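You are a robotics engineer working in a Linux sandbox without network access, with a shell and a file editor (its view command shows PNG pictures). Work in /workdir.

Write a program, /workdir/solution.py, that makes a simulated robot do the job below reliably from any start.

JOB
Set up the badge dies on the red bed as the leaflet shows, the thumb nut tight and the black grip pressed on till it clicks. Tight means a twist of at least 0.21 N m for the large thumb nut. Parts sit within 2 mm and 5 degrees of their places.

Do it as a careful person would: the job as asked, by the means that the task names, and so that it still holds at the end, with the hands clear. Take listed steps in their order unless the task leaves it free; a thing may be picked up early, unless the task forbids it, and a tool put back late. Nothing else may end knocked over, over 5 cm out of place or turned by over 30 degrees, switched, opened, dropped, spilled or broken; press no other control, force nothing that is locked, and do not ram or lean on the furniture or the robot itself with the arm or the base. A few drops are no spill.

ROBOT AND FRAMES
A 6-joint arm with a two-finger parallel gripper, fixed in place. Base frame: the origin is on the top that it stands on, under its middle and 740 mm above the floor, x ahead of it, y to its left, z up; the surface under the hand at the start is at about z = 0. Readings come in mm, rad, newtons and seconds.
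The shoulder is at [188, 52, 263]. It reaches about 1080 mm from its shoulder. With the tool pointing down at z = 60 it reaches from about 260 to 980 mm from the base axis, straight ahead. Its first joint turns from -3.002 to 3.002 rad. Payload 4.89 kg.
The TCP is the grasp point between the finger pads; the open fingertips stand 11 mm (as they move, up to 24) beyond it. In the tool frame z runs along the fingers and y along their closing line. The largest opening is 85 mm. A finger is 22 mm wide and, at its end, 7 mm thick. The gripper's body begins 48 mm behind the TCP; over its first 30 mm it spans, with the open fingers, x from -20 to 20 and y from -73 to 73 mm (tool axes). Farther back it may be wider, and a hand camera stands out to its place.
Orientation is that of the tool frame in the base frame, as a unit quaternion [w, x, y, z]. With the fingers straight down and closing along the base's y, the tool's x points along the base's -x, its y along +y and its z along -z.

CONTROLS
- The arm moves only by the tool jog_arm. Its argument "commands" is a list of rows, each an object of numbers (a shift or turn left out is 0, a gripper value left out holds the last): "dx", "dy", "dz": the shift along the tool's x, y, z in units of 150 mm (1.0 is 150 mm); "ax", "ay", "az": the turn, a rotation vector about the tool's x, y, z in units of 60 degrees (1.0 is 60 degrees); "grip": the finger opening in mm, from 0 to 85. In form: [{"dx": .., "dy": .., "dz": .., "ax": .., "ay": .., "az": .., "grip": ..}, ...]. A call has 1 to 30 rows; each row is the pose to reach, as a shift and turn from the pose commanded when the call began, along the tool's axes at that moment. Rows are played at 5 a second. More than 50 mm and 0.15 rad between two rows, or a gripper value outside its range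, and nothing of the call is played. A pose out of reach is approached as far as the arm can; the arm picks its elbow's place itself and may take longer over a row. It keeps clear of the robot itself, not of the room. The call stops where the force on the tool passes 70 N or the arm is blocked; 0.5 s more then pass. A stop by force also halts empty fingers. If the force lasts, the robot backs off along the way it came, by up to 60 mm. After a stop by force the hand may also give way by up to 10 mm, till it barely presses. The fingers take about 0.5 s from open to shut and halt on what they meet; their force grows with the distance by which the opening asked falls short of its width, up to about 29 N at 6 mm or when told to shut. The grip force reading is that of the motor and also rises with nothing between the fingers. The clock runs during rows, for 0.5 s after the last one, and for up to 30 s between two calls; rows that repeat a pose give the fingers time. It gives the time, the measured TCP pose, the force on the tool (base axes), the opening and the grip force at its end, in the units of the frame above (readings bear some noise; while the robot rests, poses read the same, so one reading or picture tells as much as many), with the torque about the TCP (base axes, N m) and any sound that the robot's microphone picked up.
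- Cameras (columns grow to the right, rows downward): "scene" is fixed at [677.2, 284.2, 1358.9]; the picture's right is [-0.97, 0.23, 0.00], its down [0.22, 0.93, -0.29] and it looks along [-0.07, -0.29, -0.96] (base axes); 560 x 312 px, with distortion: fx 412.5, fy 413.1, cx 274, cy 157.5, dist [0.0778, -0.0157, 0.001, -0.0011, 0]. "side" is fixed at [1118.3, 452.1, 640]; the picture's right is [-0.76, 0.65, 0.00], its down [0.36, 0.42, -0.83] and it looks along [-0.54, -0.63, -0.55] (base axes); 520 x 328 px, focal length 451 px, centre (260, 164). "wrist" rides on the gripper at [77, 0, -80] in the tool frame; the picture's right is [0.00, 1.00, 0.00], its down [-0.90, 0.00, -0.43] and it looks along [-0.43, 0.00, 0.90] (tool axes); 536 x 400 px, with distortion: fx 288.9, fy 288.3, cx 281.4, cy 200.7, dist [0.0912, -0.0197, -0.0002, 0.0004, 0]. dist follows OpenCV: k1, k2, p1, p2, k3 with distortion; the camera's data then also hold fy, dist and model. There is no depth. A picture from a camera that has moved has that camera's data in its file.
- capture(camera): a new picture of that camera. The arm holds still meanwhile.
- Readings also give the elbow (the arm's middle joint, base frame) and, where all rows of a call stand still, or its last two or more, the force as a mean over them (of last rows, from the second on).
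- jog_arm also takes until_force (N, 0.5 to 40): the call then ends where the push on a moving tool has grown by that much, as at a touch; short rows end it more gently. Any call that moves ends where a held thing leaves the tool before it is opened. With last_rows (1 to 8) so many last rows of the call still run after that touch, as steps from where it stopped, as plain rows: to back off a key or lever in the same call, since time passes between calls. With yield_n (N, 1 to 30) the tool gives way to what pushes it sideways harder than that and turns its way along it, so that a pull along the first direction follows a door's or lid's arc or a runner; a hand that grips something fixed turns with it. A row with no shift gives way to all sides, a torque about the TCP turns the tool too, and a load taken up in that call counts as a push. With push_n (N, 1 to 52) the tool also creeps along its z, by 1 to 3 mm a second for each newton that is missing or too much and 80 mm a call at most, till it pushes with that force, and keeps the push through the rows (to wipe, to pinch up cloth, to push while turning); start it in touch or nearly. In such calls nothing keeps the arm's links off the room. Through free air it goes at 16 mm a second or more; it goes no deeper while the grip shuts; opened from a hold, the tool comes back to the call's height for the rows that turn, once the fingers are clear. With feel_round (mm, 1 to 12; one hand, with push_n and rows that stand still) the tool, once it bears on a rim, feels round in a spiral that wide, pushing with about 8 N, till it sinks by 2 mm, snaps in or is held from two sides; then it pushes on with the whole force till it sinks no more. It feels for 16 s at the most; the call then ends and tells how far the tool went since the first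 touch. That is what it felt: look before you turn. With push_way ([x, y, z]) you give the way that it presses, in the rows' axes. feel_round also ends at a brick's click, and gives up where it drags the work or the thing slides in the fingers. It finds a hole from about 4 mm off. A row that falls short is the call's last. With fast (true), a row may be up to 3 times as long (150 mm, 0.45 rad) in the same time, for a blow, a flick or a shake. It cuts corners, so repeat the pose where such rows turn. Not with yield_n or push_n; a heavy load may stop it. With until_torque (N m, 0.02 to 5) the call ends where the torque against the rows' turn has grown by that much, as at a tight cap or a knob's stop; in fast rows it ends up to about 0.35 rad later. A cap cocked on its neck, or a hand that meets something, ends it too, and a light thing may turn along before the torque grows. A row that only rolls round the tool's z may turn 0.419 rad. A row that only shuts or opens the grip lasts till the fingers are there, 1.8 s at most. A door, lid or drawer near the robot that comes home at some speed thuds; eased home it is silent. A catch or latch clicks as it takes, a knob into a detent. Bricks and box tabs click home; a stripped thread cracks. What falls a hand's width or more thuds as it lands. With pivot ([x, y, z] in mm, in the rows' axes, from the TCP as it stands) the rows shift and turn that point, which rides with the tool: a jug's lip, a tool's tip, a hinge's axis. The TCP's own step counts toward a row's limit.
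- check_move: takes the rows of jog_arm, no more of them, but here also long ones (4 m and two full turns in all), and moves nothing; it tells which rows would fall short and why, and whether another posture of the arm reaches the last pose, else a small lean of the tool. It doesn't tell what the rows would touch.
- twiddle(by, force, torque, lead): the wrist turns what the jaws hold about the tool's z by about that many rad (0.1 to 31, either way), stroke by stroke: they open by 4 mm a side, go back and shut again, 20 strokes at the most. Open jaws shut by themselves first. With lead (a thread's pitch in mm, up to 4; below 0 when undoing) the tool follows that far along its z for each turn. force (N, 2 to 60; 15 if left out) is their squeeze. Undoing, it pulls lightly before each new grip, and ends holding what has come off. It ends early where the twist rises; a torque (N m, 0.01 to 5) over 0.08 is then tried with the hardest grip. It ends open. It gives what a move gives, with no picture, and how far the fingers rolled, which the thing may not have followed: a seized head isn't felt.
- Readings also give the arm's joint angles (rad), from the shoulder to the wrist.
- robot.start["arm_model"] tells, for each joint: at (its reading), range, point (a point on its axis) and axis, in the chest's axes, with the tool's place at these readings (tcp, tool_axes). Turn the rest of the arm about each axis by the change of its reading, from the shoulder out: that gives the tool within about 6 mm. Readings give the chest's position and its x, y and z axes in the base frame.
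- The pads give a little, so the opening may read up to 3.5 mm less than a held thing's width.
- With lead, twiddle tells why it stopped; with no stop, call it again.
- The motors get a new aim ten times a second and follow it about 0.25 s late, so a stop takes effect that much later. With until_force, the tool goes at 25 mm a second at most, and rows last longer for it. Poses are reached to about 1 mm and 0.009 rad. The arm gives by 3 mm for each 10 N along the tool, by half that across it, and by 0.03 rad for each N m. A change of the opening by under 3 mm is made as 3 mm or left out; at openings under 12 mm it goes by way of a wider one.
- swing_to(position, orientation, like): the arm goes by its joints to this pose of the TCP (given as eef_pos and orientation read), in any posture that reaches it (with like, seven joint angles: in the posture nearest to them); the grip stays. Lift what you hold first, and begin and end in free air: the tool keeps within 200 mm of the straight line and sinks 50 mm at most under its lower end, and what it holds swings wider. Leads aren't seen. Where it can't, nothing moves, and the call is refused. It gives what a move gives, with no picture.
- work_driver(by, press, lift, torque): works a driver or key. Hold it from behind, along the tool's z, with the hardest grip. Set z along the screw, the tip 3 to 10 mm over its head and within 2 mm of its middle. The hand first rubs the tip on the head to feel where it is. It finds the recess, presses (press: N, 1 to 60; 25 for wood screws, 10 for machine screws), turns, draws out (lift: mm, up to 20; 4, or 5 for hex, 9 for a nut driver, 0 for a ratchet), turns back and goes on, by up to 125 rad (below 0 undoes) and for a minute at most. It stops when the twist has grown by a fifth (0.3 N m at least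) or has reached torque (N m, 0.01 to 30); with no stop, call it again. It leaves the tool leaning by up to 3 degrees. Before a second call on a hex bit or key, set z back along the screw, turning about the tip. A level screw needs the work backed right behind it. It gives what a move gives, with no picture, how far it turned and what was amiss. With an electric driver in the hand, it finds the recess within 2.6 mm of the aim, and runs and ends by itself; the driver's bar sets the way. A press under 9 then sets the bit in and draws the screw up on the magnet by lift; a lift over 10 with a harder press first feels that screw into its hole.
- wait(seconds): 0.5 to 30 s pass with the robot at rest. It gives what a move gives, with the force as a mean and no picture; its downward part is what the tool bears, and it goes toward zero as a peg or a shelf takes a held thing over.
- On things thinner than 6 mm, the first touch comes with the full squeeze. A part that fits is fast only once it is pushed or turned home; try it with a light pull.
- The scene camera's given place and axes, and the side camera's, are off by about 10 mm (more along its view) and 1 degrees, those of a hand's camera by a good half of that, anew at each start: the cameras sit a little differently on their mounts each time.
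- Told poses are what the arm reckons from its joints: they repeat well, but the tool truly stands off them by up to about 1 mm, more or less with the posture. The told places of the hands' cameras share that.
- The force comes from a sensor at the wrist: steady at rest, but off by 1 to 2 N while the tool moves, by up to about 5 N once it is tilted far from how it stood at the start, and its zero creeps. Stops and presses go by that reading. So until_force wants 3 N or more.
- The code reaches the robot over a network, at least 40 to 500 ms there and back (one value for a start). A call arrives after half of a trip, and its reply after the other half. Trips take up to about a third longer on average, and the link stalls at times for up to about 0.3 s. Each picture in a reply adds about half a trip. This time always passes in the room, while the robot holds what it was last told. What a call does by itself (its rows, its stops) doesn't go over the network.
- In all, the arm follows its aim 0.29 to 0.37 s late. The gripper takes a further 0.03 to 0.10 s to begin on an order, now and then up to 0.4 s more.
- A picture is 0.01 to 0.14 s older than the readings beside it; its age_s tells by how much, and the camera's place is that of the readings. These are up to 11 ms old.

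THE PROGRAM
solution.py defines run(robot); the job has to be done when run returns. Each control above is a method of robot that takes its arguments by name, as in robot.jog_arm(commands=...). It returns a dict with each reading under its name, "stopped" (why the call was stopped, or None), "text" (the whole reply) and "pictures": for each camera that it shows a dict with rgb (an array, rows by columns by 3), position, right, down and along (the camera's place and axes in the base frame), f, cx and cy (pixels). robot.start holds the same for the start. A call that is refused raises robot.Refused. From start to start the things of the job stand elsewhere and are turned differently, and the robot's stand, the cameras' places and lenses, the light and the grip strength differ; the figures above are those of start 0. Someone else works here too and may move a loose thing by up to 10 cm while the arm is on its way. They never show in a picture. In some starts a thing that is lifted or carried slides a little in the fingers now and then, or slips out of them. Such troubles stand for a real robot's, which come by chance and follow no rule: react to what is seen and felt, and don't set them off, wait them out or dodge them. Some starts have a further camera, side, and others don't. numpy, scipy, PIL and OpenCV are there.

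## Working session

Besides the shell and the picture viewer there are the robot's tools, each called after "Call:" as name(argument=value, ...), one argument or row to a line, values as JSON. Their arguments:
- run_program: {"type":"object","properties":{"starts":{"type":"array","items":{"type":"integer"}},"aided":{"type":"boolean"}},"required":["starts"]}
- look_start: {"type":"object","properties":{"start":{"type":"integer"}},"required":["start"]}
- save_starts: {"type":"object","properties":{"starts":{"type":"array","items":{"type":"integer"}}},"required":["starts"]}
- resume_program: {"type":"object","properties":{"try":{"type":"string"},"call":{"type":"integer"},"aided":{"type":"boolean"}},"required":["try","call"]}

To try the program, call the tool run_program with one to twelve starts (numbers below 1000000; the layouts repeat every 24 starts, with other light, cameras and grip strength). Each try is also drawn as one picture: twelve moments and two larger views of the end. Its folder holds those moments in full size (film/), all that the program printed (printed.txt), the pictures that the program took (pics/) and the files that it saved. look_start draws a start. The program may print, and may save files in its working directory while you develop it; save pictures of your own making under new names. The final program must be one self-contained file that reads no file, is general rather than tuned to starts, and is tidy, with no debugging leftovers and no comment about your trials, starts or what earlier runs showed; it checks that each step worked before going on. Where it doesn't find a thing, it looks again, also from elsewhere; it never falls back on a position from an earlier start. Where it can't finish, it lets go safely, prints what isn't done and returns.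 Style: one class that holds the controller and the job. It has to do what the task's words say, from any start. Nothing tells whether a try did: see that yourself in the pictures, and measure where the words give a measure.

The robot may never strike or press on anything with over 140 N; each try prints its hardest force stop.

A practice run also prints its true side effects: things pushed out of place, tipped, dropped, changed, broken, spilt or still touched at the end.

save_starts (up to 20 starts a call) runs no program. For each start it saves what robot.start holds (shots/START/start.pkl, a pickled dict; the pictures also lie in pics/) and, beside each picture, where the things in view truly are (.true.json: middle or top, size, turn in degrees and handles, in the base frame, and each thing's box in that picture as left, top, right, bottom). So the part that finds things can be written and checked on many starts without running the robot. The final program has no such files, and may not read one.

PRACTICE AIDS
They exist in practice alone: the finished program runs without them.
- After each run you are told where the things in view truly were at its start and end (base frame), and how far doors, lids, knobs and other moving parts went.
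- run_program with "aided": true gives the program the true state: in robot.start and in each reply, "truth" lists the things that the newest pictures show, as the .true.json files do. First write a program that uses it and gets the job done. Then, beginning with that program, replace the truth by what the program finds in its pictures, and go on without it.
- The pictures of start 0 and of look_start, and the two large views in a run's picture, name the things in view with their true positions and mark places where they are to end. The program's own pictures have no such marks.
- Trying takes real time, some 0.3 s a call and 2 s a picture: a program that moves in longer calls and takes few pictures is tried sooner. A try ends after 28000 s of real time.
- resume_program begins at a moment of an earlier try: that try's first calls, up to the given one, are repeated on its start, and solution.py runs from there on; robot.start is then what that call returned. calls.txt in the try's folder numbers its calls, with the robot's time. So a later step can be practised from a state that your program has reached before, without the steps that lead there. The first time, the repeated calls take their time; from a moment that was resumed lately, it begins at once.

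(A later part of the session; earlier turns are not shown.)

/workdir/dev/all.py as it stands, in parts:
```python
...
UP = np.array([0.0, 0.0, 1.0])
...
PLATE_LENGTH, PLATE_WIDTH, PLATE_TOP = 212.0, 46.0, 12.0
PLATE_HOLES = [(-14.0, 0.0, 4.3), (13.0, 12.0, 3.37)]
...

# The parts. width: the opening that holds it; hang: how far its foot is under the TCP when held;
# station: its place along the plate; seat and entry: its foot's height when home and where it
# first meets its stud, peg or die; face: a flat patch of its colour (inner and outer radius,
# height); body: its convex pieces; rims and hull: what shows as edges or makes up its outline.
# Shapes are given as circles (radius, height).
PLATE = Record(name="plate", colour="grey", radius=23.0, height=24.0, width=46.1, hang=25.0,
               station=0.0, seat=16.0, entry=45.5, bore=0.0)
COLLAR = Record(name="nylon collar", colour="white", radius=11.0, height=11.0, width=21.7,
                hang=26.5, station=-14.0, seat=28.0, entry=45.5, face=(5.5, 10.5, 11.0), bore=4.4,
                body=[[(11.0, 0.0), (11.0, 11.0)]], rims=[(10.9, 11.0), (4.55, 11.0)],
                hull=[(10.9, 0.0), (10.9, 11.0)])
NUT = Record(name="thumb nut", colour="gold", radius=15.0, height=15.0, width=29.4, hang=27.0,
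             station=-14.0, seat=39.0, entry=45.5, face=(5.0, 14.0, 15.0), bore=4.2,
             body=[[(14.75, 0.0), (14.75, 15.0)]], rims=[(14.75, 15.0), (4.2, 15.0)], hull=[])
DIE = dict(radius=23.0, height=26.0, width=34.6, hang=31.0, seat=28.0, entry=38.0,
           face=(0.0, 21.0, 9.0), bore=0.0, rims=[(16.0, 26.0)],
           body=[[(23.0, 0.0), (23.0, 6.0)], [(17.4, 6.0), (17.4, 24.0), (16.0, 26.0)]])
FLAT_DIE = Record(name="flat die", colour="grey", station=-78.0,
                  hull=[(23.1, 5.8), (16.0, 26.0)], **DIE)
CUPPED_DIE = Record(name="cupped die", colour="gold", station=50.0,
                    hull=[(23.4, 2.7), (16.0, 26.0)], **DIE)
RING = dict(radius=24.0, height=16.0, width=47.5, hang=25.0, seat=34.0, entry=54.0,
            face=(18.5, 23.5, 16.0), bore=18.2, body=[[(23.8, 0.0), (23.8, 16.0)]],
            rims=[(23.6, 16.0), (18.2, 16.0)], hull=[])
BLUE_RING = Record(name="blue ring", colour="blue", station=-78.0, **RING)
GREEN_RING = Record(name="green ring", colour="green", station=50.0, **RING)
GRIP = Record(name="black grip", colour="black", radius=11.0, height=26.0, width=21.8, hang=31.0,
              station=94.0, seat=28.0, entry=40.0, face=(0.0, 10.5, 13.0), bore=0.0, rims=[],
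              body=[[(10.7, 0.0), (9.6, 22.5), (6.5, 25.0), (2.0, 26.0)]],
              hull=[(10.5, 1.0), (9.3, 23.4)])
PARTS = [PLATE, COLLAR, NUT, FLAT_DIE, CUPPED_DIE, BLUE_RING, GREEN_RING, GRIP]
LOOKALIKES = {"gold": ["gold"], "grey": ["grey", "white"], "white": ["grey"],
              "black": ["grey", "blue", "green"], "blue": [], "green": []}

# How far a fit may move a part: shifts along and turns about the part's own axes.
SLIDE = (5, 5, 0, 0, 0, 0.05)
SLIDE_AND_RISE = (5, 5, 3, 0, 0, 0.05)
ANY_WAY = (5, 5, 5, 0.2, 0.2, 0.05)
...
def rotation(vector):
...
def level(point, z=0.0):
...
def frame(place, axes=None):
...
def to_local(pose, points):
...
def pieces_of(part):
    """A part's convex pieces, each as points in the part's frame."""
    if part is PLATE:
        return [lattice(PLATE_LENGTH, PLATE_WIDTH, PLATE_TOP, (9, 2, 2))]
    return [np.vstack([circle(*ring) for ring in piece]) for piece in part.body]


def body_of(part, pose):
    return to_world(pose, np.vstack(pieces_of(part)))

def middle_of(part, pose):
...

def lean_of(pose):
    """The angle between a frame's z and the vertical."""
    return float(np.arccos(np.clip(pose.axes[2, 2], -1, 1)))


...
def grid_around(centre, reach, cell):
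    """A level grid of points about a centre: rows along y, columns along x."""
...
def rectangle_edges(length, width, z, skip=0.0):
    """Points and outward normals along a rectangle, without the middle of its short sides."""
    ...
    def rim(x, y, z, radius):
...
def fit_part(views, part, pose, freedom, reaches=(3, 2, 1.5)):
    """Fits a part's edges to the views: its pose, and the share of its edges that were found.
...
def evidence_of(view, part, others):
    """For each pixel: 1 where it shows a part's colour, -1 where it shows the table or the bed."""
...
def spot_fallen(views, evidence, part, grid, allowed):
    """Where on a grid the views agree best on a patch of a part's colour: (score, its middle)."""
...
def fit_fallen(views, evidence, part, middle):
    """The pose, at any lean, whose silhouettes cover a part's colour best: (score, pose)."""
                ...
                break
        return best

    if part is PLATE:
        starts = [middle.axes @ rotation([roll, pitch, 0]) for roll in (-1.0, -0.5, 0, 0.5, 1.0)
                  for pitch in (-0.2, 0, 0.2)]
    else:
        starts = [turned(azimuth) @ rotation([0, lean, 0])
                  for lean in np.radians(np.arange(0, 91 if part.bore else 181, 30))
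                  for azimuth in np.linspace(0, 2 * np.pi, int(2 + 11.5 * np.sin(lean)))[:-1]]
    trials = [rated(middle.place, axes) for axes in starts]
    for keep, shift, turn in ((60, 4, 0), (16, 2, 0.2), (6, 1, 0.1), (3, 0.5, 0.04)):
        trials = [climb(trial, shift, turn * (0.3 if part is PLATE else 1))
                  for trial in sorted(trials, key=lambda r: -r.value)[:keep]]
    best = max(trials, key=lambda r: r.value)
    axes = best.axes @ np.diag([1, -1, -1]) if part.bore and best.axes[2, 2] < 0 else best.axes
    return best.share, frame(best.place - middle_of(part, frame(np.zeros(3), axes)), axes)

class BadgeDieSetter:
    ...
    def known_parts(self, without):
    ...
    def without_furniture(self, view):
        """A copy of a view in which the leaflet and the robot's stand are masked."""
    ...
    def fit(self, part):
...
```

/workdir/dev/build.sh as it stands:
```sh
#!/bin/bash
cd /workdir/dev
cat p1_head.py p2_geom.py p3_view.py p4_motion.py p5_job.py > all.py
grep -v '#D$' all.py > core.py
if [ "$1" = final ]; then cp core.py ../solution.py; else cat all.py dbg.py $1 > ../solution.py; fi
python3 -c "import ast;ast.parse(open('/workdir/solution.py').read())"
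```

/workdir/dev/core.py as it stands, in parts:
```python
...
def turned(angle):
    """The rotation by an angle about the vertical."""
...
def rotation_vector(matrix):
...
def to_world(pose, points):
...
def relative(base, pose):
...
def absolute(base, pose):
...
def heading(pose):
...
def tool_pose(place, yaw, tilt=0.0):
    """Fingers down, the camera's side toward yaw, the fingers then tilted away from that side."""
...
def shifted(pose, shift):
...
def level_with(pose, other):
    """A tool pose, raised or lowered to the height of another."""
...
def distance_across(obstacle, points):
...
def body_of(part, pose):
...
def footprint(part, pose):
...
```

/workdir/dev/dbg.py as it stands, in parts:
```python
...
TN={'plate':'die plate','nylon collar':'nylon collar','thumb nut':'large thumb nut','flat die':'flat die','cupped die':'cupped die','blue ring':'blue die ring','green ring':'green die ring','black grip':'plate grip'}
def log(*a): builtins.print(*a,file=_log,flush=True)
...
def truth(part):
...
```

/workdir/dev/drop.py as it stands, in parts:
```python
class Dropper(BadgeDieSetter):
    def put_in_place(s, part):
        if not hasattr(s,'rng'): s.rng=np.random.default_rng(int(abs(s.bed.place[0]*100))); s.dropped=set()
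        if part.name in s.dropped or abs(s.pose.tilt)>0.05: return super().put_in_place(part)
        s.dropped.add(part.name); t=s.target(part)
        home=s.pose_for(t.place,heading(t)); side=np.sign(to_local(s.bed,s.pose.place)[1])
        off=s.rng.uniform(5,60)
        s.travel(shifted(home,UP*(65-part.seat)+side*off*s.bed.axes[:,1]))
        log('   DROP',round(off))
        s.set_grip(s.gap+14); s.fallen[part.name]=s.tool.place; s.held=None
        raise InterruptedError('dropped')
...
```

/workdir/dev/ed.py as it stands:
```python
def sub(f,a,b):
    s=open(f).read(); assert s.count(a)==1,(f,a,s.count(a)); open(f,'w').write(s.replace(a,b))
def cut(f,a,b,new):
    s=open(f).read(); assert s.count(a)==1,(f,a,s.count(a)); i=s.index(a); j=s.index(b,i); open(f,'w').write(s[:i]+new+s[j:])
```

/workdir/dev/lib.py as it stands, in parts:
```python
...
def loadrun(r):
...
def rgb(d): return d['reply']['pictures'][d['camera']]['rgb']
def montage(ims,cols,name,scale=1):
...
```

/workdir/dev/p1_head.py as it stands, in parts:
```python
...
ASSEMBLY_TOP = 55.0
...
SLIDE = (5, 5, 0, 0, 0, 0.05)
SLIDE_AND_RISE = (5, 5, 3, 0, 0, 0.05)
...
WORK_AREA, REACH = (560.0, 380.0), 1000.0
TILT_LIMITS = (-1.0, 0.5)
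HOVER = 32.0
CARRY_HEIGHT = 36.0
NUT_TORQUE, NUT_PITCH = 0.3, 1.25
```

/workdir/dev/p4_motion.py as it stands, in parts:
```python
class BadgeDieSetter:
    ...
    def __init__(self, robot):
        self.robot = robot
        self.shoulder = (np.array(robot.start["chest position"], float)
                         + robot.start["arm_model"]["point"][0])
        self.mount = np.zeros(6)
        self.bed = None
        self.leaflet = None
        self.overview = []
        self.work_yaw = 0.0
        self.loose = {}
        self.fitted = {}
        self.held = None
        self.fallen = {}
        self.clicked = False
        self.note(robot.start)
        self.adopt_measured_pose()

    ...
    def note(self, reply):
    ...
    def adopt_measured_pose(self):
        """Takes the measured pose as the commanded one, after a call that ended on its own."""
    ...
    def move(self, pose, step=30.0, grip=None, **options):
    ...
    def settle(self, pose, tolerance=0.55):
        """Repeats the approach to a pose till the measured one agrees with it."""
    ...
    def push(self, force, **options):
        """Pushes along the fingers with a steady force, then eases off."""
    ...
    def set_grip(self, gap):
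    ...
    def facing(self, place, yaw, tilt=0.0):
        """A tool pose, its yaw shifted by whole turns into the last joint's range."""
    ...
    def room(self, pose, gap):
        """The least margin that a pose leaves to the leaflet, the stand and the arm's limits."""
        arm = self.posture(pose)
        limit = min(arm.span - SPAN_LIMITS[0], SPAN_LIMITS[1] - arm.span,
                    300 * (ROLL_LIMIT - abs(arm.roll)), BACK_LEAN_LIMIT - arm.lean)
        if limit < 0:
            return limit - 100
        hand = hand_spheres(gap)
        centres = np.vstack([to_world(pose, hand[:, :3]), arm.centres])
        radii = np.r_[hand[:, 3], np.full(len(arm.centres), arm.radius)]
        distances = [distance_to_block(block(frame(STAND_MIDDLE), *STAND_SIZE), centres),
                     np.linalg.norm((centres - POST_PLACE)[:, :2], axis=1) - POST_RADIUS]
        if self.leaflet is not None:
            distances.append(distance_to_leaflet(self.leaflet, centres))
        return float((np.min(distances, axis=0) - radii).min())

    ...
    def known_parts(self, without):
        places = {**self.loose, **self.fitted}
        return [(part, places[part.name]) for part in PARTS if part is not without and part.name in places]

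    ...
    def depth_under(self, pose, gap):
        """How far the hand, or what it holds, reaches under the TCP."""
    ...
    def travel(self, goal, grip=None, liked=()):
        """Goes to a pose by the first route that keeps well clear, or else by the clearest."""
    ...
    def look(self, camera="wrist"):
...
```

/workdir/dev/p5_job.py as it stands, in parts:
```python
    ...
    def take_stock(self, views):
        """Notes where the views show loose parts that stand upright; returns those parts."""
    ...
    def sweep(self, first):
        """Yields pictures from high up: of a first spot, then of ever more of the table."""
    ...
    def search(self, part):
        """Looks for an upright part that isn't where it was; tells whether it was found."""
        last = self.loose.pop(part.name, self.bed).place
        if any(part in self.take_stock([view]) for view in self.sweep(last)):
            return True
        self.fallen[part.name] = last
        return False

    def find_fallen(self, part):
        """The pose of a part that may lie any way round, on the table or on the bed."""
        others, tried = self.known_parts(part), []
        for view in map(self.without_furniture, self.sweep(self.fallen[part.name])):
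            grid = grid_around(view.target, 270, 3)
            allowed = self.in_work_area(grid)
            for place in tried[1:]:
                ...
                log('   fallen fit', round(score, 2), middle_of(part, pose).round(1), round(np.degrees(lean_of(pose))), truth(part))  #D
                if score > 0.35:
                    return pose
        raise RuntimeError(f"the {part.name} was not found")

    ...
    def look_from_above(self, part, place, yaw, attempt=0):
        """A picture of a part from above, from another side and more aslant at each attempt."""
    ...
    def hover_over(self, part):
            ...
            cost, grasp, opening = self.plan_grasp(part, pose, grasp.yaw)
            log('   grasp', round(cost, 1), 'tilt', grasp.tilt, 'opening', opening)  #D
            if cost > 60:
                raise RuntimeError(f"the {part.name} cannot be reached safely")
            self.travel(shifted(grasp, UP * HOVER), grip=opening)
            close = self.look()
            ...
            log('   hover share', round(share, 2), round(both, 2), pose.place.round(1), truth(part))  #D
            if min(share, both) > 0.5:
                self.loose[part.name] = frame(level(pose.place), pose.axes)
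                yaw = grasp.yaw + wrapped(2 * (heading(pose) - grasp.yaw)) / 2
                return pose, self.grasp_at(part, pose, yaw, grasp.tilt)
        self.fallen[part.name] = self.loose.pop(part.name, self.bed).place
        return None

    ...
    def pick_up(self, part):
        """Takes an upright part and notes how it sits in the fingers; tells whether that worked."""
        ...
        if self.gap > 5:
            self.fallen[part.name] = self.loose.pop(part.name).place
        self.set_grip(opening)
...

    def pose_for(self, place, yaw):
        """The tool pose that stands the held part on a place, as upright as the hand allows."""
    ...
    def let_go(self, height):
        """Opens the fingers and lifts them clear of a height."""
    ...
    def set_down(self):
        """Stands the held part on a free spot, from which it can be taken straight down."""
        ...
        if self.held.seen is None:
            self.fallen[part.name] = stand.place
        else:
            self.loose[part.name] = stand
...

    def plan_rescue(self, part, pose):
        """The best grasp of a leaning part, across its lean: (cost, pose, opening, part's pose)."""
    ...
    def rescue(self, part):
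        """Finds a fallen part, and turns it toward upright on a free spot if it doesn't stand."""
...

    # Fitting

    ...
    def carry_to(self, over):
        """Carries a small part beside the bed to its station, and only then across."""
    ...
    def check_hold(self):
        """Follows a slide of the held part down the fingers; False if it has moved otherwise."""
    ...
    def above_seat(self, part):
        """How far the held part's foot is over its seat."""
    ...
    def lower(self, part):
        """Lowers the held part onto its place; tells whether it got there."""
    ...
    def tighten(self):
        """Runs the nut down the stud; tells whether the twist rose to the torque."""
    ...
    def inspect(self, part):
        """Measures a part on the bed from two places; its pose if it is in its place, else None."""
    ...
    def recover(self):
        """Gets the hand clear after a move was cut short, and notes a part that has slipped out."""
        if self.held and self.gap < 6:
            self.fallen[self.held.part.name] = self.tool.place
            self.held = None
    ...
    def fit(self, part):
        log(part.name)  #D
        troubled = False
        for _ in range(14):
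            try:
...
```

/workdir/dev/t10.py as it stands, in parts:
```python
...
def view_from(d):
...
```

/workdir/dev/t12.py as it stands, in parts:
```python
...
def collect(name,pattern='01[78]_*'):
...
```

View /workdir/dev/a.png

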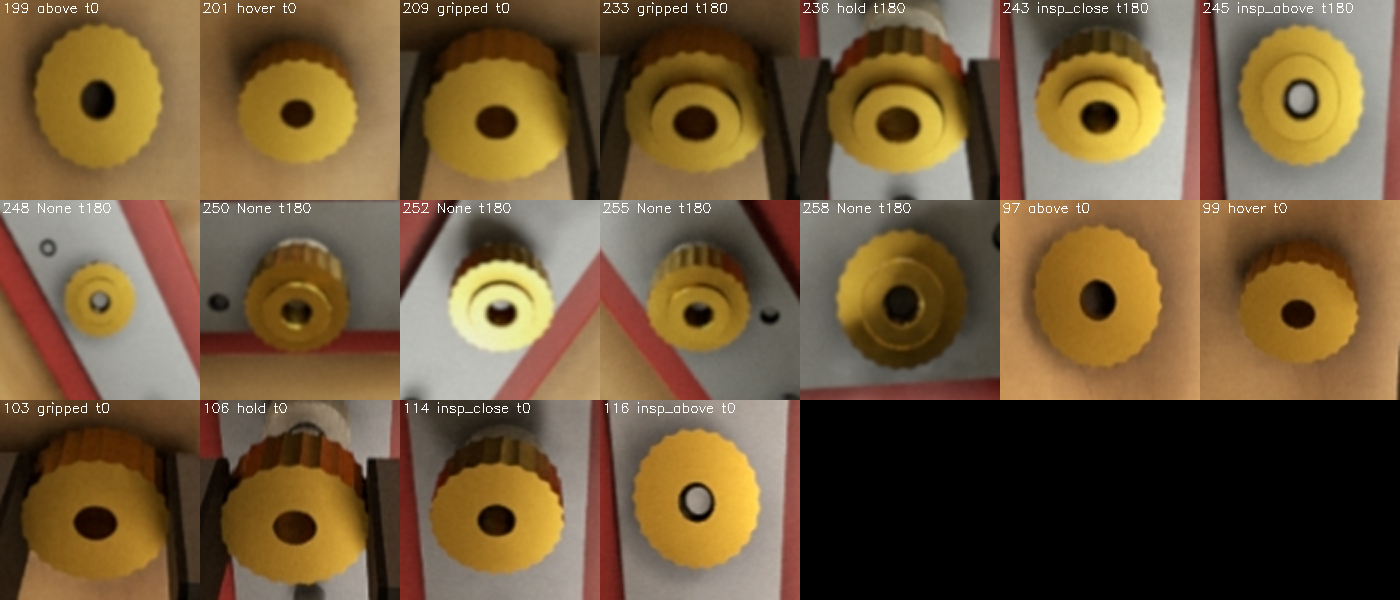

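```bash
cd /workdir/dev && python3 - <<'EOF'
from ed import *
cut('p1_head.py','# The parts. width','PARTS = [PLATE','''# The parts. width: the opening that holds it; hang: how far its foot is under the TCP when held;
# station: its place along the plate; seat and entry: its foot's height when home and where it
# first meets its stud, peg or die; face: a flat patch of its colour (inner and outer radius,
# height); body: its convex pieces; rims and under: the edges seen from above and from below;
# hull: what makes up its outline. Shapes are given as circles (radius, height).
PLATE = Record(name="plate", colour="grey", radius=23.0, height=24.0, width=46.1, hang=25.0,
               station=0.0, seat=16.0, entry=45.5, bore=0.0, reversible=False)
COLLAR = Record(name="nylon collar", colour="white", radius=11.0, height=11.0, width=21.7,
                hang=26.5, station=-14.0, seat=28.0, entry=45.5, face=(5.5, 10.5, 11.0), bore=4.4,
                reversible=True, body=[[(11.0, 0.0), (11.0, 11.0)]],
                rims=[(10.9, 11.0), (4.55, 11.0)], under=[(10.9, 0.0), (4.55, 0.0)],
                hull=[(10.9, 0.0), (10.9, 11.0)])
NUT = Record(name="thumb nut", colour="gold", radius=15.0, height=15.0, width=29.4, hang=27.0,
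             station=-14.0, seat=39.0, entry=45.5, face=(5.0, 14.0, 15.0), bore=4.2,
             reversible=False, body=[[(9.0, 0.0), (9.0, 3.0)], [(14.75, 3.0), (14.75, 15.0)]],
             rims=[(14.75, 15.0), (4.2, 15.0)], under=[(14.75, 3.0), (9.0, 0.0), (4.2, 0.0)],
             hull=[])
DIE = dict(radius=23.0, height=26.0, width=34.6, hang=31.0, seat=28.0, entry=40.0,
           face=(0.0, 21.0, 9.0), bore=0.0, reversible=False,
           body=[[(23.0, 0.0), (23.0, 6.0)], [(17.4, 6.0), (17.4, 24.0), (16.0, 26.0)]],
           rims=[(16.0, 26.0)], under=[(23.0, 0.0)])
FLAT_DIE = Record(name="flat die", colour="grey", station=-78.0,
                  hull=[(23.1, 5.8), (16.0, 26.0)], **DIE)
CUPPED_DIE = Record(name="cupped die", colour="gold", station=50.0,
                    hull=[(23.4, 2.7), (16.0, 26.0)], **DIE)
RING = dict(radius=24.0, height=16.0, width=47.5, hang=25.0, seat=34.0, entry=54.0,
            face=(18.5, 23.5, 16.0), bore=18.2, reversible=True,
            body=[[(23.8, 0.0), (23.8, 16.0)]], rims=[(23.6, 16.0), (18.2, 16.0)],
            under=[(23.6, 0.0), (18.2, 0.0)], hull=[])
BLUE_RING = Record(name="blue ring", colour="blue", station=-78.0, **RING)
GREEN_RING = Record(name="green ring", colour="green", station=50.0, **RING)
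GRIP = Record(name="black grip", colour="black", radius=11.0, height=26.0, width=21.8, hang=31.0,
              station=94.0, seat=28.0, entry=40.0, face=(0.0, 10.5, 13.0), bore=0.0,
              reversible=False, body=[[(10.7, 0.0), (9.6, 22.5), (6.5, 25.0), (2.0, 26.0)]],
              rims=[], under=[], hull=[(10.5, 1.0), (9.3, 23.4)])
''')
sub('p2_geom.py','''def lean_of(pose):''','''def turned_over(part, pose, axis=(1, 0, 0)):
    """A part's pose after half a turn about one of its own axes."""
    axes = pose.axes @ rotation(np.pi * np.array(axis))
    return frame(middle_of(part, pose) - middle_of(part, frame(np.zeros(3), axes)), axes)


def lean_of(pose):''')
sub('p3_view.py','''    if part is PLATE:
        points, normals = rectangle_edges(PLATE_LENGTH, PLATE_WIDTH, PLATE_TOP)
        pieces = [(points, np.cross(UP, normals))]
        pieces += [rim(x, y, PLATE_TOP, radius) for x, y, radius in PLATE_HOLES]
    else:
        pieces = [rim(0, 0, z, radius) for radius, z in part.rims]
''','''    from_above = to_local(pose, view.place)[2] > part.height / 2
    if part is PLATE:
        points, normals = rectangle_edges(PLATE_LENGTH, PLATE_WIDTH, PLATE_TOP * from_above)
        pieces = [(points, np.cross(UP, normals))]
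        pieces += [rim(x, y, PLATE_TOP * from_above, radius) for x, y, radius in PLATE_HOLES]
    else:
        pieces = [rim(0, 0, z, radius) for radius, z in (part.rims if from_above else part.under)]
''')
sub('p3_view.py','''np.arange(0, 91 if part.bore else 181, 30)''','''np.arange(0, 91 if part.reversible else 181, 30)''')
cut('p3_view.py','''    axes = best.axes @ np.diag([1, -1, -1]) if part.bore''','''    return best.share''','')
s=open('p3_view.py').read()
i=s.index('    return best.share')
s=s[:i]+'''    return best.share, frame(best.place - middle_of(part, frame(np.zeros(3), best.axes)), best.axes)


def fit_any_way_round(views, part, pose):
    """Refines a rough pose by the edges, which also tell which way round the part lies."""
    axes = {PLATE.name: np.eye(3), NUT.name: np.eye(3)[:1]}.get(part.name, [])
    fits = [fit_part(views, part, start, ANY_WAY, (8, 5, 3, 2, 1.5))
            for start in [pose] + [turned_over(part, pose, axis) for axis in axes]]
    best, share = max(fits, key=lambda fit: fit[1])
    log('   ways', [(round(np.degrees(lean_of(p))), round(s, 2)) for p, s in fits])  #D
    pose = best if share > 0.45 else pose
    return turned_over(part, pose) if part.reversible and pose.axes[2, 2] < 0 else pose
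'''
open('p3_view.py','w').write(s)
EOF
./build.sh; cat > t19.py <<'EOF'
from t12 import *
import all as A
A.log=print
import t10; t10.C=A; C=A
def groups(r):
    D=loadrun(r); G=[]
    for k,d in enumerate(D):
        if 'find_fallen' in d['chain']:
            if 'tour' in d['chain'] and k and 'find_fallen' in D[k-1]['chain'] and G and len(G[-1])<5: G[-1].append(d)
            else: G.append([d])
    return [g for g in G if len(g)==5]
def analyse(g):
    j,_=view_from(g[0]); part=[p for p in C.PARTS if p.name==g[0]['tag']][0]
    V=[j.without_furniture(view_from(d)[1]) for d in g]; t=None
    for d in g: t={t['name']:t for t in d['reply'].get('truth') or []}.get(TN[part.name],t)
    if t is None: return
    ev=[C.evidence_of(v,part,j.known_parts(part)) for v in V]; spot=C.level(t['centre']); grid=C.grid_around(spot,180,3)
    s,m=C.spot_fallen(V,ev,part,grid,np.linalg.norm(grid-spot,axis=2)<45); s,p=C.fit_fallen(V,ev,part,m)
    print(g[0]['call'],part.name,'T',t['centre'],t['tilt'],'sil',round(s,2),C.middle_of(part,p),round(np.degrees(C.lean_of(p))),end='')
    q=C.fit_any_way_round(V,part,p); print('      ->',C.middle_of(part,q),round(np.degrees(C.lean_of(q))))
    return V,part,p,q
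if __name__=='__main__':
    for r,n in (('019_start3',2),('019_start13',2),('019_start8',10)):
        for g in groups(r)[:n]: analyse(g)
    for name in ('thumb nut','flat die','cupped die'):
        P=[p for p in C.PARTS if p.name==name][0]; out=[]
        for v in collect(name):
            if v.kind=='above': a=v
            if v.kind=='hover' and a.t['centre']==v.t['centre']:
                p=C.frame(C.level(v.t['centre'])); out.append([C.fit_part([a,v],P,q,C.SLIDE)[1] for q in (p,C.turned_over(P,p))])
        out=np.array(out); print(name,out.min(0),out.max(0),(out[:,0]-out[:,1]).min())
    D={d['call']:d for d in loadrun('019_start8')}; V=[view_from(d)[1] for c,d in D.items() if 222<c<232]; p=C.frame([532.5,-280.8,0])
    print(len(V),[C.fit_part(V[-2:],C.NUT,q,C.SLIDE)[1] for q in (p,C.turned_over(C.NUT,p))])
EOF
python3 t19.py
```

```text
37 plate T [527.0, -319.0, 16.0] 180 sil 0.88 [ 528. -320.   25.] 22   ways [(0, np.float64(0.89)), (180, np.float64(1.0)), (180, np.float64(0.77)), (0, np.float64(0.77))]
      -> [ 526.91 -318.85   22.59] 180
57 plate T [591.0, -64.0, 10.0] 179 sil 0.88 [591.5 -62.5  17.5] 17   ways [(1, np.float64(0.88)), (179, np.float64(0.99)), (179, np.float64(0.75)), (1, np.float64(0.75))]
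      -> [591.52 -64.01  16.8 ] 179
38 plate T [595.0, -232.0, 11.0] 152 sil 0.92 [ 595.5 -227.    20. ] 43   ways [(28, np.float64(0.76)), (152, np.float64(0.76)), (152, np.float64(0.98)), (28, np.float64(0.88))]
      -> [ 595.13 -229.69   17.05] 152
60 plate T [597.0, 49.0, 11.0] 156 sil 0.82 [597.5  46.   16. ] 27   ways [(24, np.float64(0.83)), (156, np.float64(0.94)), (156, np.float64(0.71)), (24, np.float64(0.71))]
      -> [598.1   46.08  16.52] 156
42 plate T [499.0, -147.0, 28.0] 0 sil 0.88 [ 498.5 -147.    24.5] 28   ways [(0, np.float64(0.74)), (180, np.float64(0.74)), (180, np.float64(0.83)), (0, np.float64(0.93))]
      -> [ 498.88 -147.42   23.16] 0
64 plate T [555.0, -63.0, 12.0] 0 sil 0.88 [555.  -62.5   6.5] 0   ways [(1, np.float64(0.75)), (179, np.float64(0.75)), (179, np.float64(0.87)), (1, np.float64(0.98))]
      -> [554.81 -63.16   6.9 ] 1
106 nylon collar T [531.0, -253.0, 11.0] 90 sil 0.5 [ 531.  -252.    13.5] 87   ways [(90, np.float64(0.74))]
      -> [ 530.97 -252.82   12.45] 90
124 nylon collar T [531.0, -253.0, 11.0] 90 sil 0.56 [ 531. -252.   14.] 86   ways [(90, np.float64(0.79))]
      -> [ 530.85 -252.91   11.94] 90
142 nylon collar T [531.0, -253.0, 11.0] 90 sil 0.56 [ 531.  -252.    13.5] 87   ways [(90, np.float64(0.77))]
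      -> [ 530.84 -252.73   12.11] 90
167 nylon collar T [561.0, -285.0, 6.0] 0 sil 0.52 [ 561.  -284.5    8. ] 3   ways [(1, np.float64(0.85))]
      -> [ 560.97 -284.88    6.37] 1
248 thumb nut T [522.0, -180.0, 47.0] 180 sil 0.61 [ 522.5 -179.5   44.5] 11   ways [(2, np.float64(0.68)), (179, np.float64(0.65))]
      -> [ 521.83 -179.61   44.09] 2
270 thumb nut T [522.0, -180.0, 47.0] 180 sil 0.57 [ 523.5 -180.5   48. ] 136   ways [(138, np.float64(0.27)), (47, np.float64(0.34))]
      -> [ 523.5 -180.5   48. ] 136
292 thumb nut T [522.0, -180.0, 47.0] 180 sil 0.58 [ 524. -180.   48.] 138   ways [(136, np.float64(0.32)), (47, np.float64(0.34))]
      -> [ 524. -180.   48.] 138
thumb nut [0.78 0.28] [1.  0.5] 0.39636977627691006
flat die [0.76 0.07] [1.   0.24] 0.6140913180386864
cupped die [0.71 0.04] [0.92 0.21] 0.5550869695606537
3 [np.float64(0.6666666666666666), np.float64(0.8203883495145631)]
```

```bash
cd /workdir/dev && tail -14 p3_view.py && grep -n "def " p5_job.py | cut -c1-110 && grep -n -E "^(1[0-9][0-9]) " ../runs/019_start8/calls.txt | sed -n '1,50p' | tr '\n' ';' | cut -c1-1500
```

```text
                  for trial in sorted(trials, key=lambda r: -r.value)[:keep]]
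    best = max(trials, key=lambda r: r.value)
    return best.share, frame(best.place - middle_of(part, frame(np.zeros(3), best.axes)), best.axes)


def fit_any_way_round(views, part, pose):
    """Refines a rough pose by the edges, which also tell which way round the part lies."""
    axes = {PLATE.name: np.eye(3), NUT.name: np.eye(3)[:1]}.get(part.name, [])
    fits = [fit_part(views, part, start, ANY_WAY, (8, 5, 3, 2, 1.5))
            for start in [pose] + [turned_over(part, pose, axis) for axis in axes]]
    best, share = max(fits, key=lambda fit: fit[1])
    log('   ways', [(round(np.degrees(lean_of(p))), round(s, 2)) for p, s in fits])  #D
    pose = best if share > 0.45 else pose
    return turned_over(part, pose) if part.reversible and pose.axes[2, 2] < 0 else pose
4:    def without_furniture(self, view):
11:    def in_work_area(self, grid):
17:    def take_stock(self, views):
35:    def sweep(self, first):
42:    def search(self, part):
50:    def find_fallen(self, part):
80:    def pose_cost(self, pose, gap, obstacles):
87:    def grasp_at(self, part, pose, yaw, tilt):
93:    def plan_grasp(self, part, pose, liked, tilts=(0, -0.15, 0.15, -0.3, 0.3, -0.45, 0.45, -0.6, 0.6)):
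108:    def look_from_above(self, part, place, yaw, attempt=0):
114:    def hover_over(self, part):
147:    def close_on(self, grasp):
157:    def pick_up(self, part):
178:    def pose_for(self, place, yaw):
187:    def let_go(self, height):
194:    def free_spots(self, part):
214:    def set_down(self):
236:    def plan_rescue(self, part, pose):
265:    def rescue(self, part):
292:    def target(self, part):
300:    def carry_to(self, over):
310:    def check_hold(self):
324:    def above_seat(self, part):
328:    def lower(self, part):
345:    def tighten(self):
355:    def press_home(self):
372:    def inspect(self, part):
384:    def put_in_place(self, part):
404:    def recover(self):
413:    def fit(self, part):
430:    def give_up(self, reason):
440:    def run(self):
454:def run(robot):
100:100 253.3 s capture;101:101 257.5 s jog_arm;102:102 259.0 s jog_arm;103:103 260.5 s jog_arm;104:104 262.2 s jog_arm;105:105 265.1 s jog_arm;106:106 265.6 s capture;107:107 269.7 s jog_arm;108:108 270.2 s capture;109:109 275.7 s jog_arm;110:110 276.2 s capture;111:111 281.9 s jog_arm;112:112 285.8 s jog_arm;113:113 286.3 s capture;114:114 292.0 s jog_arm;115:115 297.6 s jog_arm;116:116 298.0 s capture;117:117 304.6 s jog_arm;118:118 306.9 s jog_arm;119:119 308.4 s jog_arm;120:120 311.1 s jog_arm;121:121 312.8 s jog_arm;122:122 314.5 s jog_arm;123:123 318.2 s jog_arm;124:124 318.6 s capture;125:125 322.8 s jog_arm;126:126 323.2 s capture;127:127 328.8 s jog_arm;128:128 329.2 s capture;129:129 335.0 s jog_arm;130:130 338.9 s jog_arm;131:131 339.3 s capture;132:132 345.1 s jog_arm;133:133 350.6 s jog_arm;134:134 351.0 s capture;135:135 358.2 s jog_arm;136:136 360.3 s jog_arm;137:137 361.8 s jog_arm;138:138 364.6 s jog_arm;139:139 366.3 s jog_arm;140:140 368.0 s jog_arm;141:141 371.7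 s jog_arm;142:142 372.1 s capture;143:143 376.3 s jog_arm;144:144 376.7 s capture;145:145 382.3 s jog_arm;146:146 382.7 s capture;147:147 388.5 s jog_arm;148:148 392.4 s jog_arm;149:149 392.8 s capture;
```

```bash
cd /workdir/dev && cat > t20.py <<'EOF'
from t10 import *
ims=[]
D=loadrun('019_start8')
for d in D:
    if d['call'] in (106,108,110,124,142,167):
        ims.append(rgb(d))
montage(ims,3,'a.png',0.85)
EOF
python3 t20.py
```

```text
(no output)
```

View /workdir/dev/a.png

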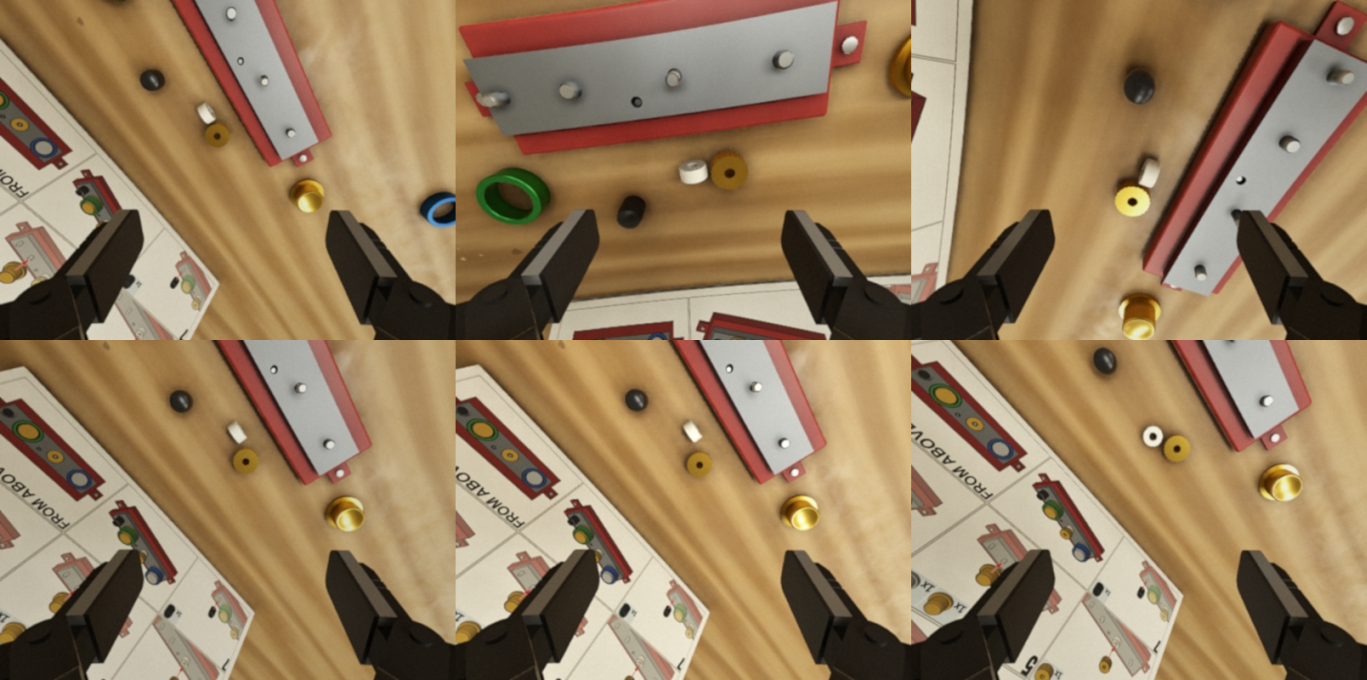

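```bash
cd /workdir/dev && python3 - <<'EOF'
from ed import *
J='p5_job.py'; M='p4_motion.py'
# held part counts in the room check
sub(M,'''        radii = np.r_[hand[:, 3], np.full(len(arm.centres), arm.radius)]
        distances = [''','''        radii = np.r_[hand[:, 3], np.full(len(arm.centres), arm.radius)]
        if self.held:
            body = body_of(self.held.part, absolute(pose, self.held.seat))
            centres, radii = np.vstack([centres, body]), np.r_[radii, np.zeros(len(body))]
        distances = [''')
sub(J,'''                if score > 0.35:
                    return pose
''','''                if score > 0.3:
                    self.take_stock(views)
                    return fit_any_way_round(views, part, pose)
''')
sub(J,'''            log('   grasp', round(cost, 1), 'tilt', grasp.tilt, 'opening', opening)  #D
''','''            log('   grasp', round(cost, 1), 'tilt', grasp.tilt, 'opening', opening)  #D
            if cost > 20 and self.make_room(part, pose):
                continue
''')
sub(J,'''            if min(share, both) > 0.5:
''','''            _, inverted = fit_part([above, close], part, turned_over(part, frame(level(pose.place), pose.axes)), SLIDE)
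            if not part.reversible and inverted > both - 0.1:
                log('   INVERTED', round(inverted, 2))  #D
                break
            if min(share, both) > 0.5:
''')
cut(J,'    def close_on(','    def pick_up(','''    def make_room(self, part, pose):
        """Moves aside the loose part that crowds another most; tells whether there was one."""
        body = body_of(part, pose)
        gaps = [(distance_across(footprint(other, place), body).min(), other)
                for other, place in self.known_parts(part)
                if other.name in self.loose and other.name not in self.moved_aside]
        gap, other = min(gaps, key=lambda option: option[0], default=(np.inf, None))
        if gap > 25:
            return False
        log('   MAKE ROOM', other.name, round(gap))  #D
        self.moved_aside |= {part.name, other.name}
        if self.pick_up(other):
            self.set_down()
        return True

    def close_on(self, grasp, yielding=False):
        """Lowers the open hand from above a grasp and shuts it; False if it met something first."""
        self.move(level_with(grasp, self.pose))
        if self.move(grasp, step=8, until_force=12):
            log('   MET', (self.tool.place - grasp.place).round(1), self.reply['contact_force'])  #D
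            self.move(shifted(self.pose, UP * HOVER))
            return False
        self.settle(grasp)
        if yielding:
            self.note(self.robot.jog_arm(commands=[{"grip": 0.0}] * 8, yield_n=8))
            self.adopt_measured_pose()
        else:
            self.set_grip(0)
        return True

''')
sub(M,'''        self.fallen = {}
''','''        self.fallen = {}
        self.moved_aside = set()
''')
sub(J,'''            self.fallen[part.name] = stand.place
''','''            self.fallen[part.name] = stand
''')
sub(J,'''        last = self.loose.pop(part.name, self.bed).place
        if any(part in self.take_stock([view]) for view in self.sweep(last)):''','''        last = self.loose.pop(part.name, self.bed)
        if any(part in self.take_stock([view]) for view in self.sweep(last.place)):''')
sub(J,'self.sweep(self.fallen[part.name])','self.sweep(self.fallen[part.name].place)')
sub(J,'self.fallen[part.name] = self.loose.pop(part.name, self.bed).place','self.fallen[part.name] = self.loose.pop(part.name, self.bed)')
sub(J,'self.fallen[part.name] = self.loose.pop(part.name).place','self.fallen[part.name] = self.loose.pop(part.name)')
sub(J,'self.fallen[self.held.part.name] = self.tool.place','self.fallen[self.held.part.name] = frame(level(self.tool.place))')
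sub('drop.py','s.fallen[part.name]=s.tool.place','s.fallen[part.name]=frame(level(s.tool.place))')
sub(M,'''        places = {**self.loose, **self.fitted}''','''        places = {**self.fallen, **self.loose, **self.fitted}''')
cut(J,'    def rescue(','    # Fitting','''    def rescue(self, part):
        """Finds a fallen part, and turns it toward upright on a free spot if it doesn't stand."""
        self.set_grip(85)
        pose = self.find_fallen(part)
        middle = middle_of(part, pose)
        self.fallen[part.name] = frame(level(middle), turned(heading(pose)))
        log('   found', middle.round(1), round(np.degrees(lean_of(pose))), truth(part))  #D
        if lean_of(pose) < (0.05 if part is PLATE else 0.2) and abs(pose.place[2]) < 4:
            self.loose[part.name] = self.fallen.pop(part.name)
            return
        cost, grasp, opening, held = self.plan_rescue(part, pose)
        log('   rescue', round(cost, 1), round(grasp.tilt, 2), opening, grasp.place.round())  #D
        if cost > 12 and self.make_room(part, pose):
            return
        if cost > 80:
            raise RuntimeError(f"the {part.name} fell where the fingers cannot take it")
        top = max(body_of(part, pose)[:, 2].max(), CARRY_HEIGHT) + 8
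        self.travel(level_with(grasp, frame(UP * (top + self.depth_under(grasp, opening)))), grip=opening)
        if not self.close_on(grasp, yielding=True):
            return
        log('   rescue grip', self.gap, (self.tool.place - grasp.place).round(1))  #D
        self.held = Record(part=part, seat=relative(grasp, held), seen=None)
        if self.gap < 6 or self.move(shifted(self.pose, UP * 25), step=5, until_force=20):
            log('   empty or stuck', self.gap, self.reply['contact_force'])  #D
            self.let_go(top)
        else:
            self.set_down()

''')
cut(J,'    def carry_to(','    def check_hold(','''    def carry_near(self, part):
        """Carries the plate to over its place, and a small part to beside its station."""
        target = self.target(part)
        home = self.pose_for(target.place, heading(target))
        if part is PLATE:
            self.travel(shifted(home, UP * (part.entry + 11 - part.seat)))
            return
        start, end = to_local(self.bed, self.pose.place), to_local(self.bed, home.place)
        side = np.copysign(part.radius + 58, start[1])
        corner = to_world(self.bed, [np.clip(start[0], -160, 185), side, 0])
        gate = to_world(self.bed, [end[0], side, home.place[2] + part.entry + 11 - part.seat])
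        self.travel(tool_pose(gate, home.yaw, home.tilt), liked=[corner] if abs(start[1]) < abs(side) else [])

''')
cut(J,'    def lower(','    def tighten(','''    def lower(self, part):
        """Lowers the held part onto its place; tells whether it got there."""
        self.carry_near(part)
        if not self.check_hold():
            return False
        target = self.target(part)
        home = self.pose_for(target.place, heading(target))
        over = shifted(home, UP * (part.entry + 7 - part.seat))
        self.move(over, step=16)
        self.settle(over)
        self.clicked = False
        self.move(shifted(home, -UP * 5), step=4, until_force=8)
        log('   touch', round(self.above_seat(part), 1), self.reply['contact_force'], (self.tool.place - home.place).round(1))  #D
        if part is NUT:
            return abs(self.above_seat(part) - (part.entry - part.seat)) < 4
        if self.above_seat(part) > 2.5:
            self.push(10, feel_round=4)
        return abs(self.above_seat(part)) <= 2.5

''')
sub(J,'''    def press_home(self):''','''    def take_off_nut(self, grasp):
        """Undoes a nut that hasn't gone down right, and puts it aside."""
        self.travel(shifted(grasp, UP * HOVER), grip=NUT.width + 15)
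        if self.close_on(grasp):
            for _ in range(3):
                reply = self.note(self.robot.twiddle(by=-31, force=15, torque=2 * NUT_TORQUE, lead=-NUT_PITCH))
                self.adopt_measured_pose()
                log('   undo', reply['stopped'], self.gap, self.tool.place)  #D
                if self.gap < NUT.width + 2.5:
                    self.held = Record(part=NUT, seen=None, seat=relative(self.tool, frame(self.tool.place - UP * NUT.hang)))
                    self.set_down()
                    return
        raise RuntimeError("the thumb nut is stuck on the stud, but not tight")

    def press_home(self):''')
cut(J,'    def inspect(','    def recover(','''    def inspect(self, part):
        """Measures a part on the bed, from more places if need be; its pose if it is in its place."""
        target = self.target(part)
        self.travel(self.facing(level(target.place, ASSEMBLY_TOP + 26), self.work_yaw), grip=85)
        views = [self.look()]
        for attempt in range(3):
            views.append(self.look_from_above(part, target.place, self.work_yaw, attempt))
            pose, share = fit_part(views, part, target, SLIDE_AND_RISE if part is GRIP else ANY_WAY)
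            miss = relative(target, pose)
            log('   inspect', part.name, round(share, 2), miss.place.round(2), np.degrees(rotation_vector(miss.axes)).round(1), truth(part))  #D
            if share > 0.42 and np.hypot(*miss.place[:2]) < 2 and abs(miss.place[2]) < 2.5 and lean_of(miss) < 0.07:
                return frame(level(pose.place, part.seat), turned(heading(pose)))
        return None

    def put_in_place(self, part):
        """Fits the held part; tells whether it is home and fast."""
        if abs(self.pose.tilt) > 0.05 or not self.lower(part):
            self.set_down()
            return False
        fast = self.press_home() if part is GRIP else part is not NUT or self.tighten()
        grasp = self.pose
        if self.held:
            self.let_go(ASSEMBLY_TOP + 15)
        pose = self.inspect(part)
        if fast and pose is not None:
            self.fitted[part.name] = pose
            return True
        if part is NUT and (fast or pose is not None):
            self.take_off_nut(grasp)
        elif part is GRIP and fast:
            raise RuntimeError("the black grip has clicked, but isn't seen in its place")
        else:
            self.fallen[part.name] = self.target(part)
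        return False

''')
sub(J,'''        log(part.name)  #D
        troubled = False
''','''        log(part.name)  #D
        troubled, self.moved_aside = False, set()
''')
sub('p1_head.py','TILT_LIMITS = (-1.0, 0.5)','TILT_LIMITS = (-1.0, 0.625)')
s=open('drop.py').read().replace('if part.name in s.dropped or','if part is PLATE or part.name in s.dropped or').replace("s.travel(shifted(home,UP*(65-part.seat)+side*off*s.bed.axes[:,1]))","s.carry_near(part); s.move(shifted(home,UP*(part.entry+7-part.seat)+side*off*s.bed.axes[:,1]),step=16)")
open('drop.py','w').write(s)
EOF
cat drop.py; ./build.sh drop.py && echo ok
```

```text
class Dropper(BadgeDieSetter):
    def put_in_place(s, part):
        if not hasattr(s,'rng'): s.rng=np.random.default_rng(int(abs(s.bed.place[0]*100))); s.dropped=set()
        if part is PLATE or part.name in s.dropped or abs(s.pose.tilt)>0.05: return super().put_in_place(part)
        s.dropped.add(part.name); t=s.target(part)
        home=s.pose_for(t.place,heading(t)); side=np.sign(to_local(s.bed,s.pose.place)[1])
        off=s.rng.uniform(5,60)
        s.carry_near(part); s.move(shifted(home,UP*(part.entry+7-part.seat)+side*off*s.bed.axes[:,1]),step=16)
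        log('   DROP',round(off))
        s.set_grip(s.gap+14); s.fallen[part.name]=frame(level(s.tool.place)); s.held=None
        raise InterruptedError('dropped')
JOB=Dropper
ok
```

Call:
run_program(
  starts=[3,8,13,0],
  aided=true,
)

```text
start 3: the program ran to its end; ended at 1828 s after 805 calls; force stops 0; side effects: none; picture: runs/020_start3/film.png
truly, at the start (base frame, mm): die plate middle [396.0, -382.0, 12.0], turned -9.0 degrees; nylon collar middle [826.0, -368.0, 6.0], turned -46.0 degrees; flat die middle [493.0, -135.0, 13.0], turned 20.0 degrees; blue die ring middle [607.0, -367.0, 8.0], turned 32.0 degrees; cupped die middle [762.0, -174.0, 13.0], turned -47.0 degrees; green die ring middle [358.0, -171.0, 8.0], turned 59.0 degrees; large thumb nut middle [773.0, -295.0, 8.0], turned 137.0 degrees; plate grip middle [322.0, -310.0, 13.0], turned 124.0 degrees; leaflet middle [558.0, -566.0, 133.0], turned 179.0 degrees
truly, at the end (base frame, mm): die plate middle [532.0, -258.0, 28.0], turned 175.0 degrees; nylon collar middle [546.0, -259.0, 33.0], turned -53.0 degrees; flat die middle [609.0, -264.0, 41.0], turned 67.0 degrees; blue die ring middle [609.0, -264.0, 42.0], turned 11.0 degrees; cupped die middle [481.0, -253.0, 41.0], turned -139.0 degrees; green die ring middle [481.0, -253.0, 42.0], turned -155.0 degrees; large thumb nut middle [546.0, -259.0, 46.0], turned 15.0 degrees; plate grip middle [322.0, -310.0, 13.0], turned 124.0 degrees; leaflet middle [558.0, -566.0, 133.0], turned 179.0 degrees; bead tube middle [-37.0, -450.0, 37.0], turned 158.0 degrees
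Stopped: the black grip could not be fitted. Not done: black grip.

start 8: the program ran to its end; ended at 297 s after 138 calls; force stops 1, the hardest at 106 N; side effects: none; picture: runs/020_start8/film.png
truly, at the start (base frame, mm): die plate middle [439.0, -81.0, 12.0], turned -160.0 degrees; nylon collar middle [642.0, -246.0, 6.0], turned 64.0 degrees; flat die middle [296.0, -195.0, 13.0], turned 136.0 degrees; blue die ring middle [779.0, -20.0, 8.0], turned 89.0 degrees; cupped die middle [688.0, -178.0, 13.0], turned 124.0 degrees; green die ring middle [380.0, -275.0, 8.0], turned -114.0 degrees; large thumb nut middle [560.0, -253.0, 8.0], turned -6.0 degrees; plate grip middle [476.0, -291.0, 13.0], turned 115.0 degrees; bead tube middle [-11.0, -485.0, 37.0], turned 170.0 degrees; paint bottle middle [-23.0, -607.0, 47.0], turned -147.0 degrees; leaflet middle [600.0, -484.0, 133.0], turned -173.0 degrees
truly, at the end (base frame, mm): die plate middle [465.0, -121.0, 12.0], turned -173.0 degrees; nylon collar middle [642.0, -246.0, 6.0], turned 64.0 degrees; flat die middle [296.0, -195.0, 13.0], turned 136.0 degrees; blue die ring middle [779.0, -20.0, 8.0], turned 89.0 degrees; cupped die middle [688.0, -178.0, 13.0], turned 124.0 degrees; green die ring middle [380.0, -275.0, 8.0], turned -114.0 degrees; large thumb nut middle [560.0, -253.0, 8.0], turned -6.0 degrees; plate grip middle [476.0, -291.0, 13.0], turned 115.0 degrees; leaflet middle [600.0, -484.0, 133.0], turned -173.0 degrees
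Stopped: the plate could not be fitted. Not done: plate, nylon collar, thumb nut, flat die, cupped die, blue ring, green ring, black grip.

start 13: the program ran to its end; ended at 878 s after 366 calls; force stops 0; side effects: none; picture: runs/020_start13/film.png
truly, at the start (base frame, mm): die plate middle [498.0, -247.0, 12.0], turned -20.0 degrees; nylon collar middle [622.0, -37.0, 6.0], turned -19.0 degrees; flat die middle [303.0, -182.0, 13.0], turned -126.0 degrees; blue die ring middle [700.0, -242.0, 8.0], turned 2.0 degrees; cupped die middle [844.0, -104.0, 13.0], turned -173.0 degrees; green die ring middle [413.0, 11.0, 8.0], turned 26.0 degrees; large thumb nut middle [767.0, -9.0, 8.0], turned 172.0 degrees; plate grip middle [269.0, -26.0, 13.0], turned 56.0 degrees
truly, at the end (base frame, mm): die plate middle [580.0, -131.0, 28.0], turned -173.0 degrees; nylon collar middle [594.0, -129.0, 33.0], turned 89.0 degrees; flat die middle [776.0, -159.0, 20.0], turned -157.0 degrees; blue die ring middle [708.0, -250.0, 8.0], turned 9.0 degrees; cupped die middle [844.0, -104.0, 13.0], turned -173.0 degrees; green die ring middle [413.0, 11.0, 8.0], turned 26.0 degrees; large thumb nut middle [595.0, -129.0, 46.0], turned 144.0 degrees; plate grip middle [269.0, -26.0, 13.0], turned 56.0 degrees
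Stopped: the flat die was not found. Not done: flat die, cupped die, blue ring, green ring, black grip.

start 0: the program ran to its end; ended at 964 s after 340 calls; force stops 0; side effects: fair odds tipped; fair odds was pushed out of place; picture: runs/020_start0/film.png
truly, at the start (base frame, mm): die plate middle [503.0, -287.0, 12.0], turned 19.0 degrees; nylon collar middle [701.0, -260.0, 6.0], turned 95.0 degrees; flat die middle [337.0, -214.0, 13.0], turned 134.0 degrees; blue die ring middle [745.0, -93.0, 8.0], turned -92.0 degrees; cupped die middle [832.0, -364.0, 13.0], turned -19.0 degrees; green die ring middle [571.0, -66.0, 8.0], turned 117.0 degrees; large thumb nut middle [836.0, -31.0, 8.0], turned -16.0 degrees; plate grip middle [431.0, -69.0, 13.0], turned 178.0 degrees; leaflet middle [547.0, -479.0, 133.0], turned -177.0 degrees; bead tube middle [12.0, -390.0, 37.0], turned 162.0 degrees
truly, at the end (base frame, mm): die plate middle [568.0, -160.0, 28.0], turned 179.0 degrees; nylon collar middle [580.0, -173.0, 39.0], turned 169.0 degrees; flat die middle [337.0, -214.0, 13.0], turned 134.0 degrees; blue die ring middle [745.0, -93.0, 8.0], turned -92.0 degrees; cupped die middle [832.0, -364.0, 13.0], turned -19.0 degrees; green die ring middle [571.0, -66.0, 8.0], turned 117.0 degrees; large thumb nut middle [836.0, -31.0, 8.0], turned -16.0 degrees; plate grip middle [431.0, -69.0, 13.0], turned 178.0 degrees; paint bottle middle [374.0, -260.0, 16.0], turned -92.0 degrees; leaflet middle [547.0, -479.0, 133.0], turned -177.0 degrees; bead tube middle [12.0, -390.0, 37.0], turned 162.0 degrees
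Stopped: the nylon collar could not be fitted. Not done: nylon collar, thumb nut, flat die, cupped die, blue ring, green ring, black grip.
```

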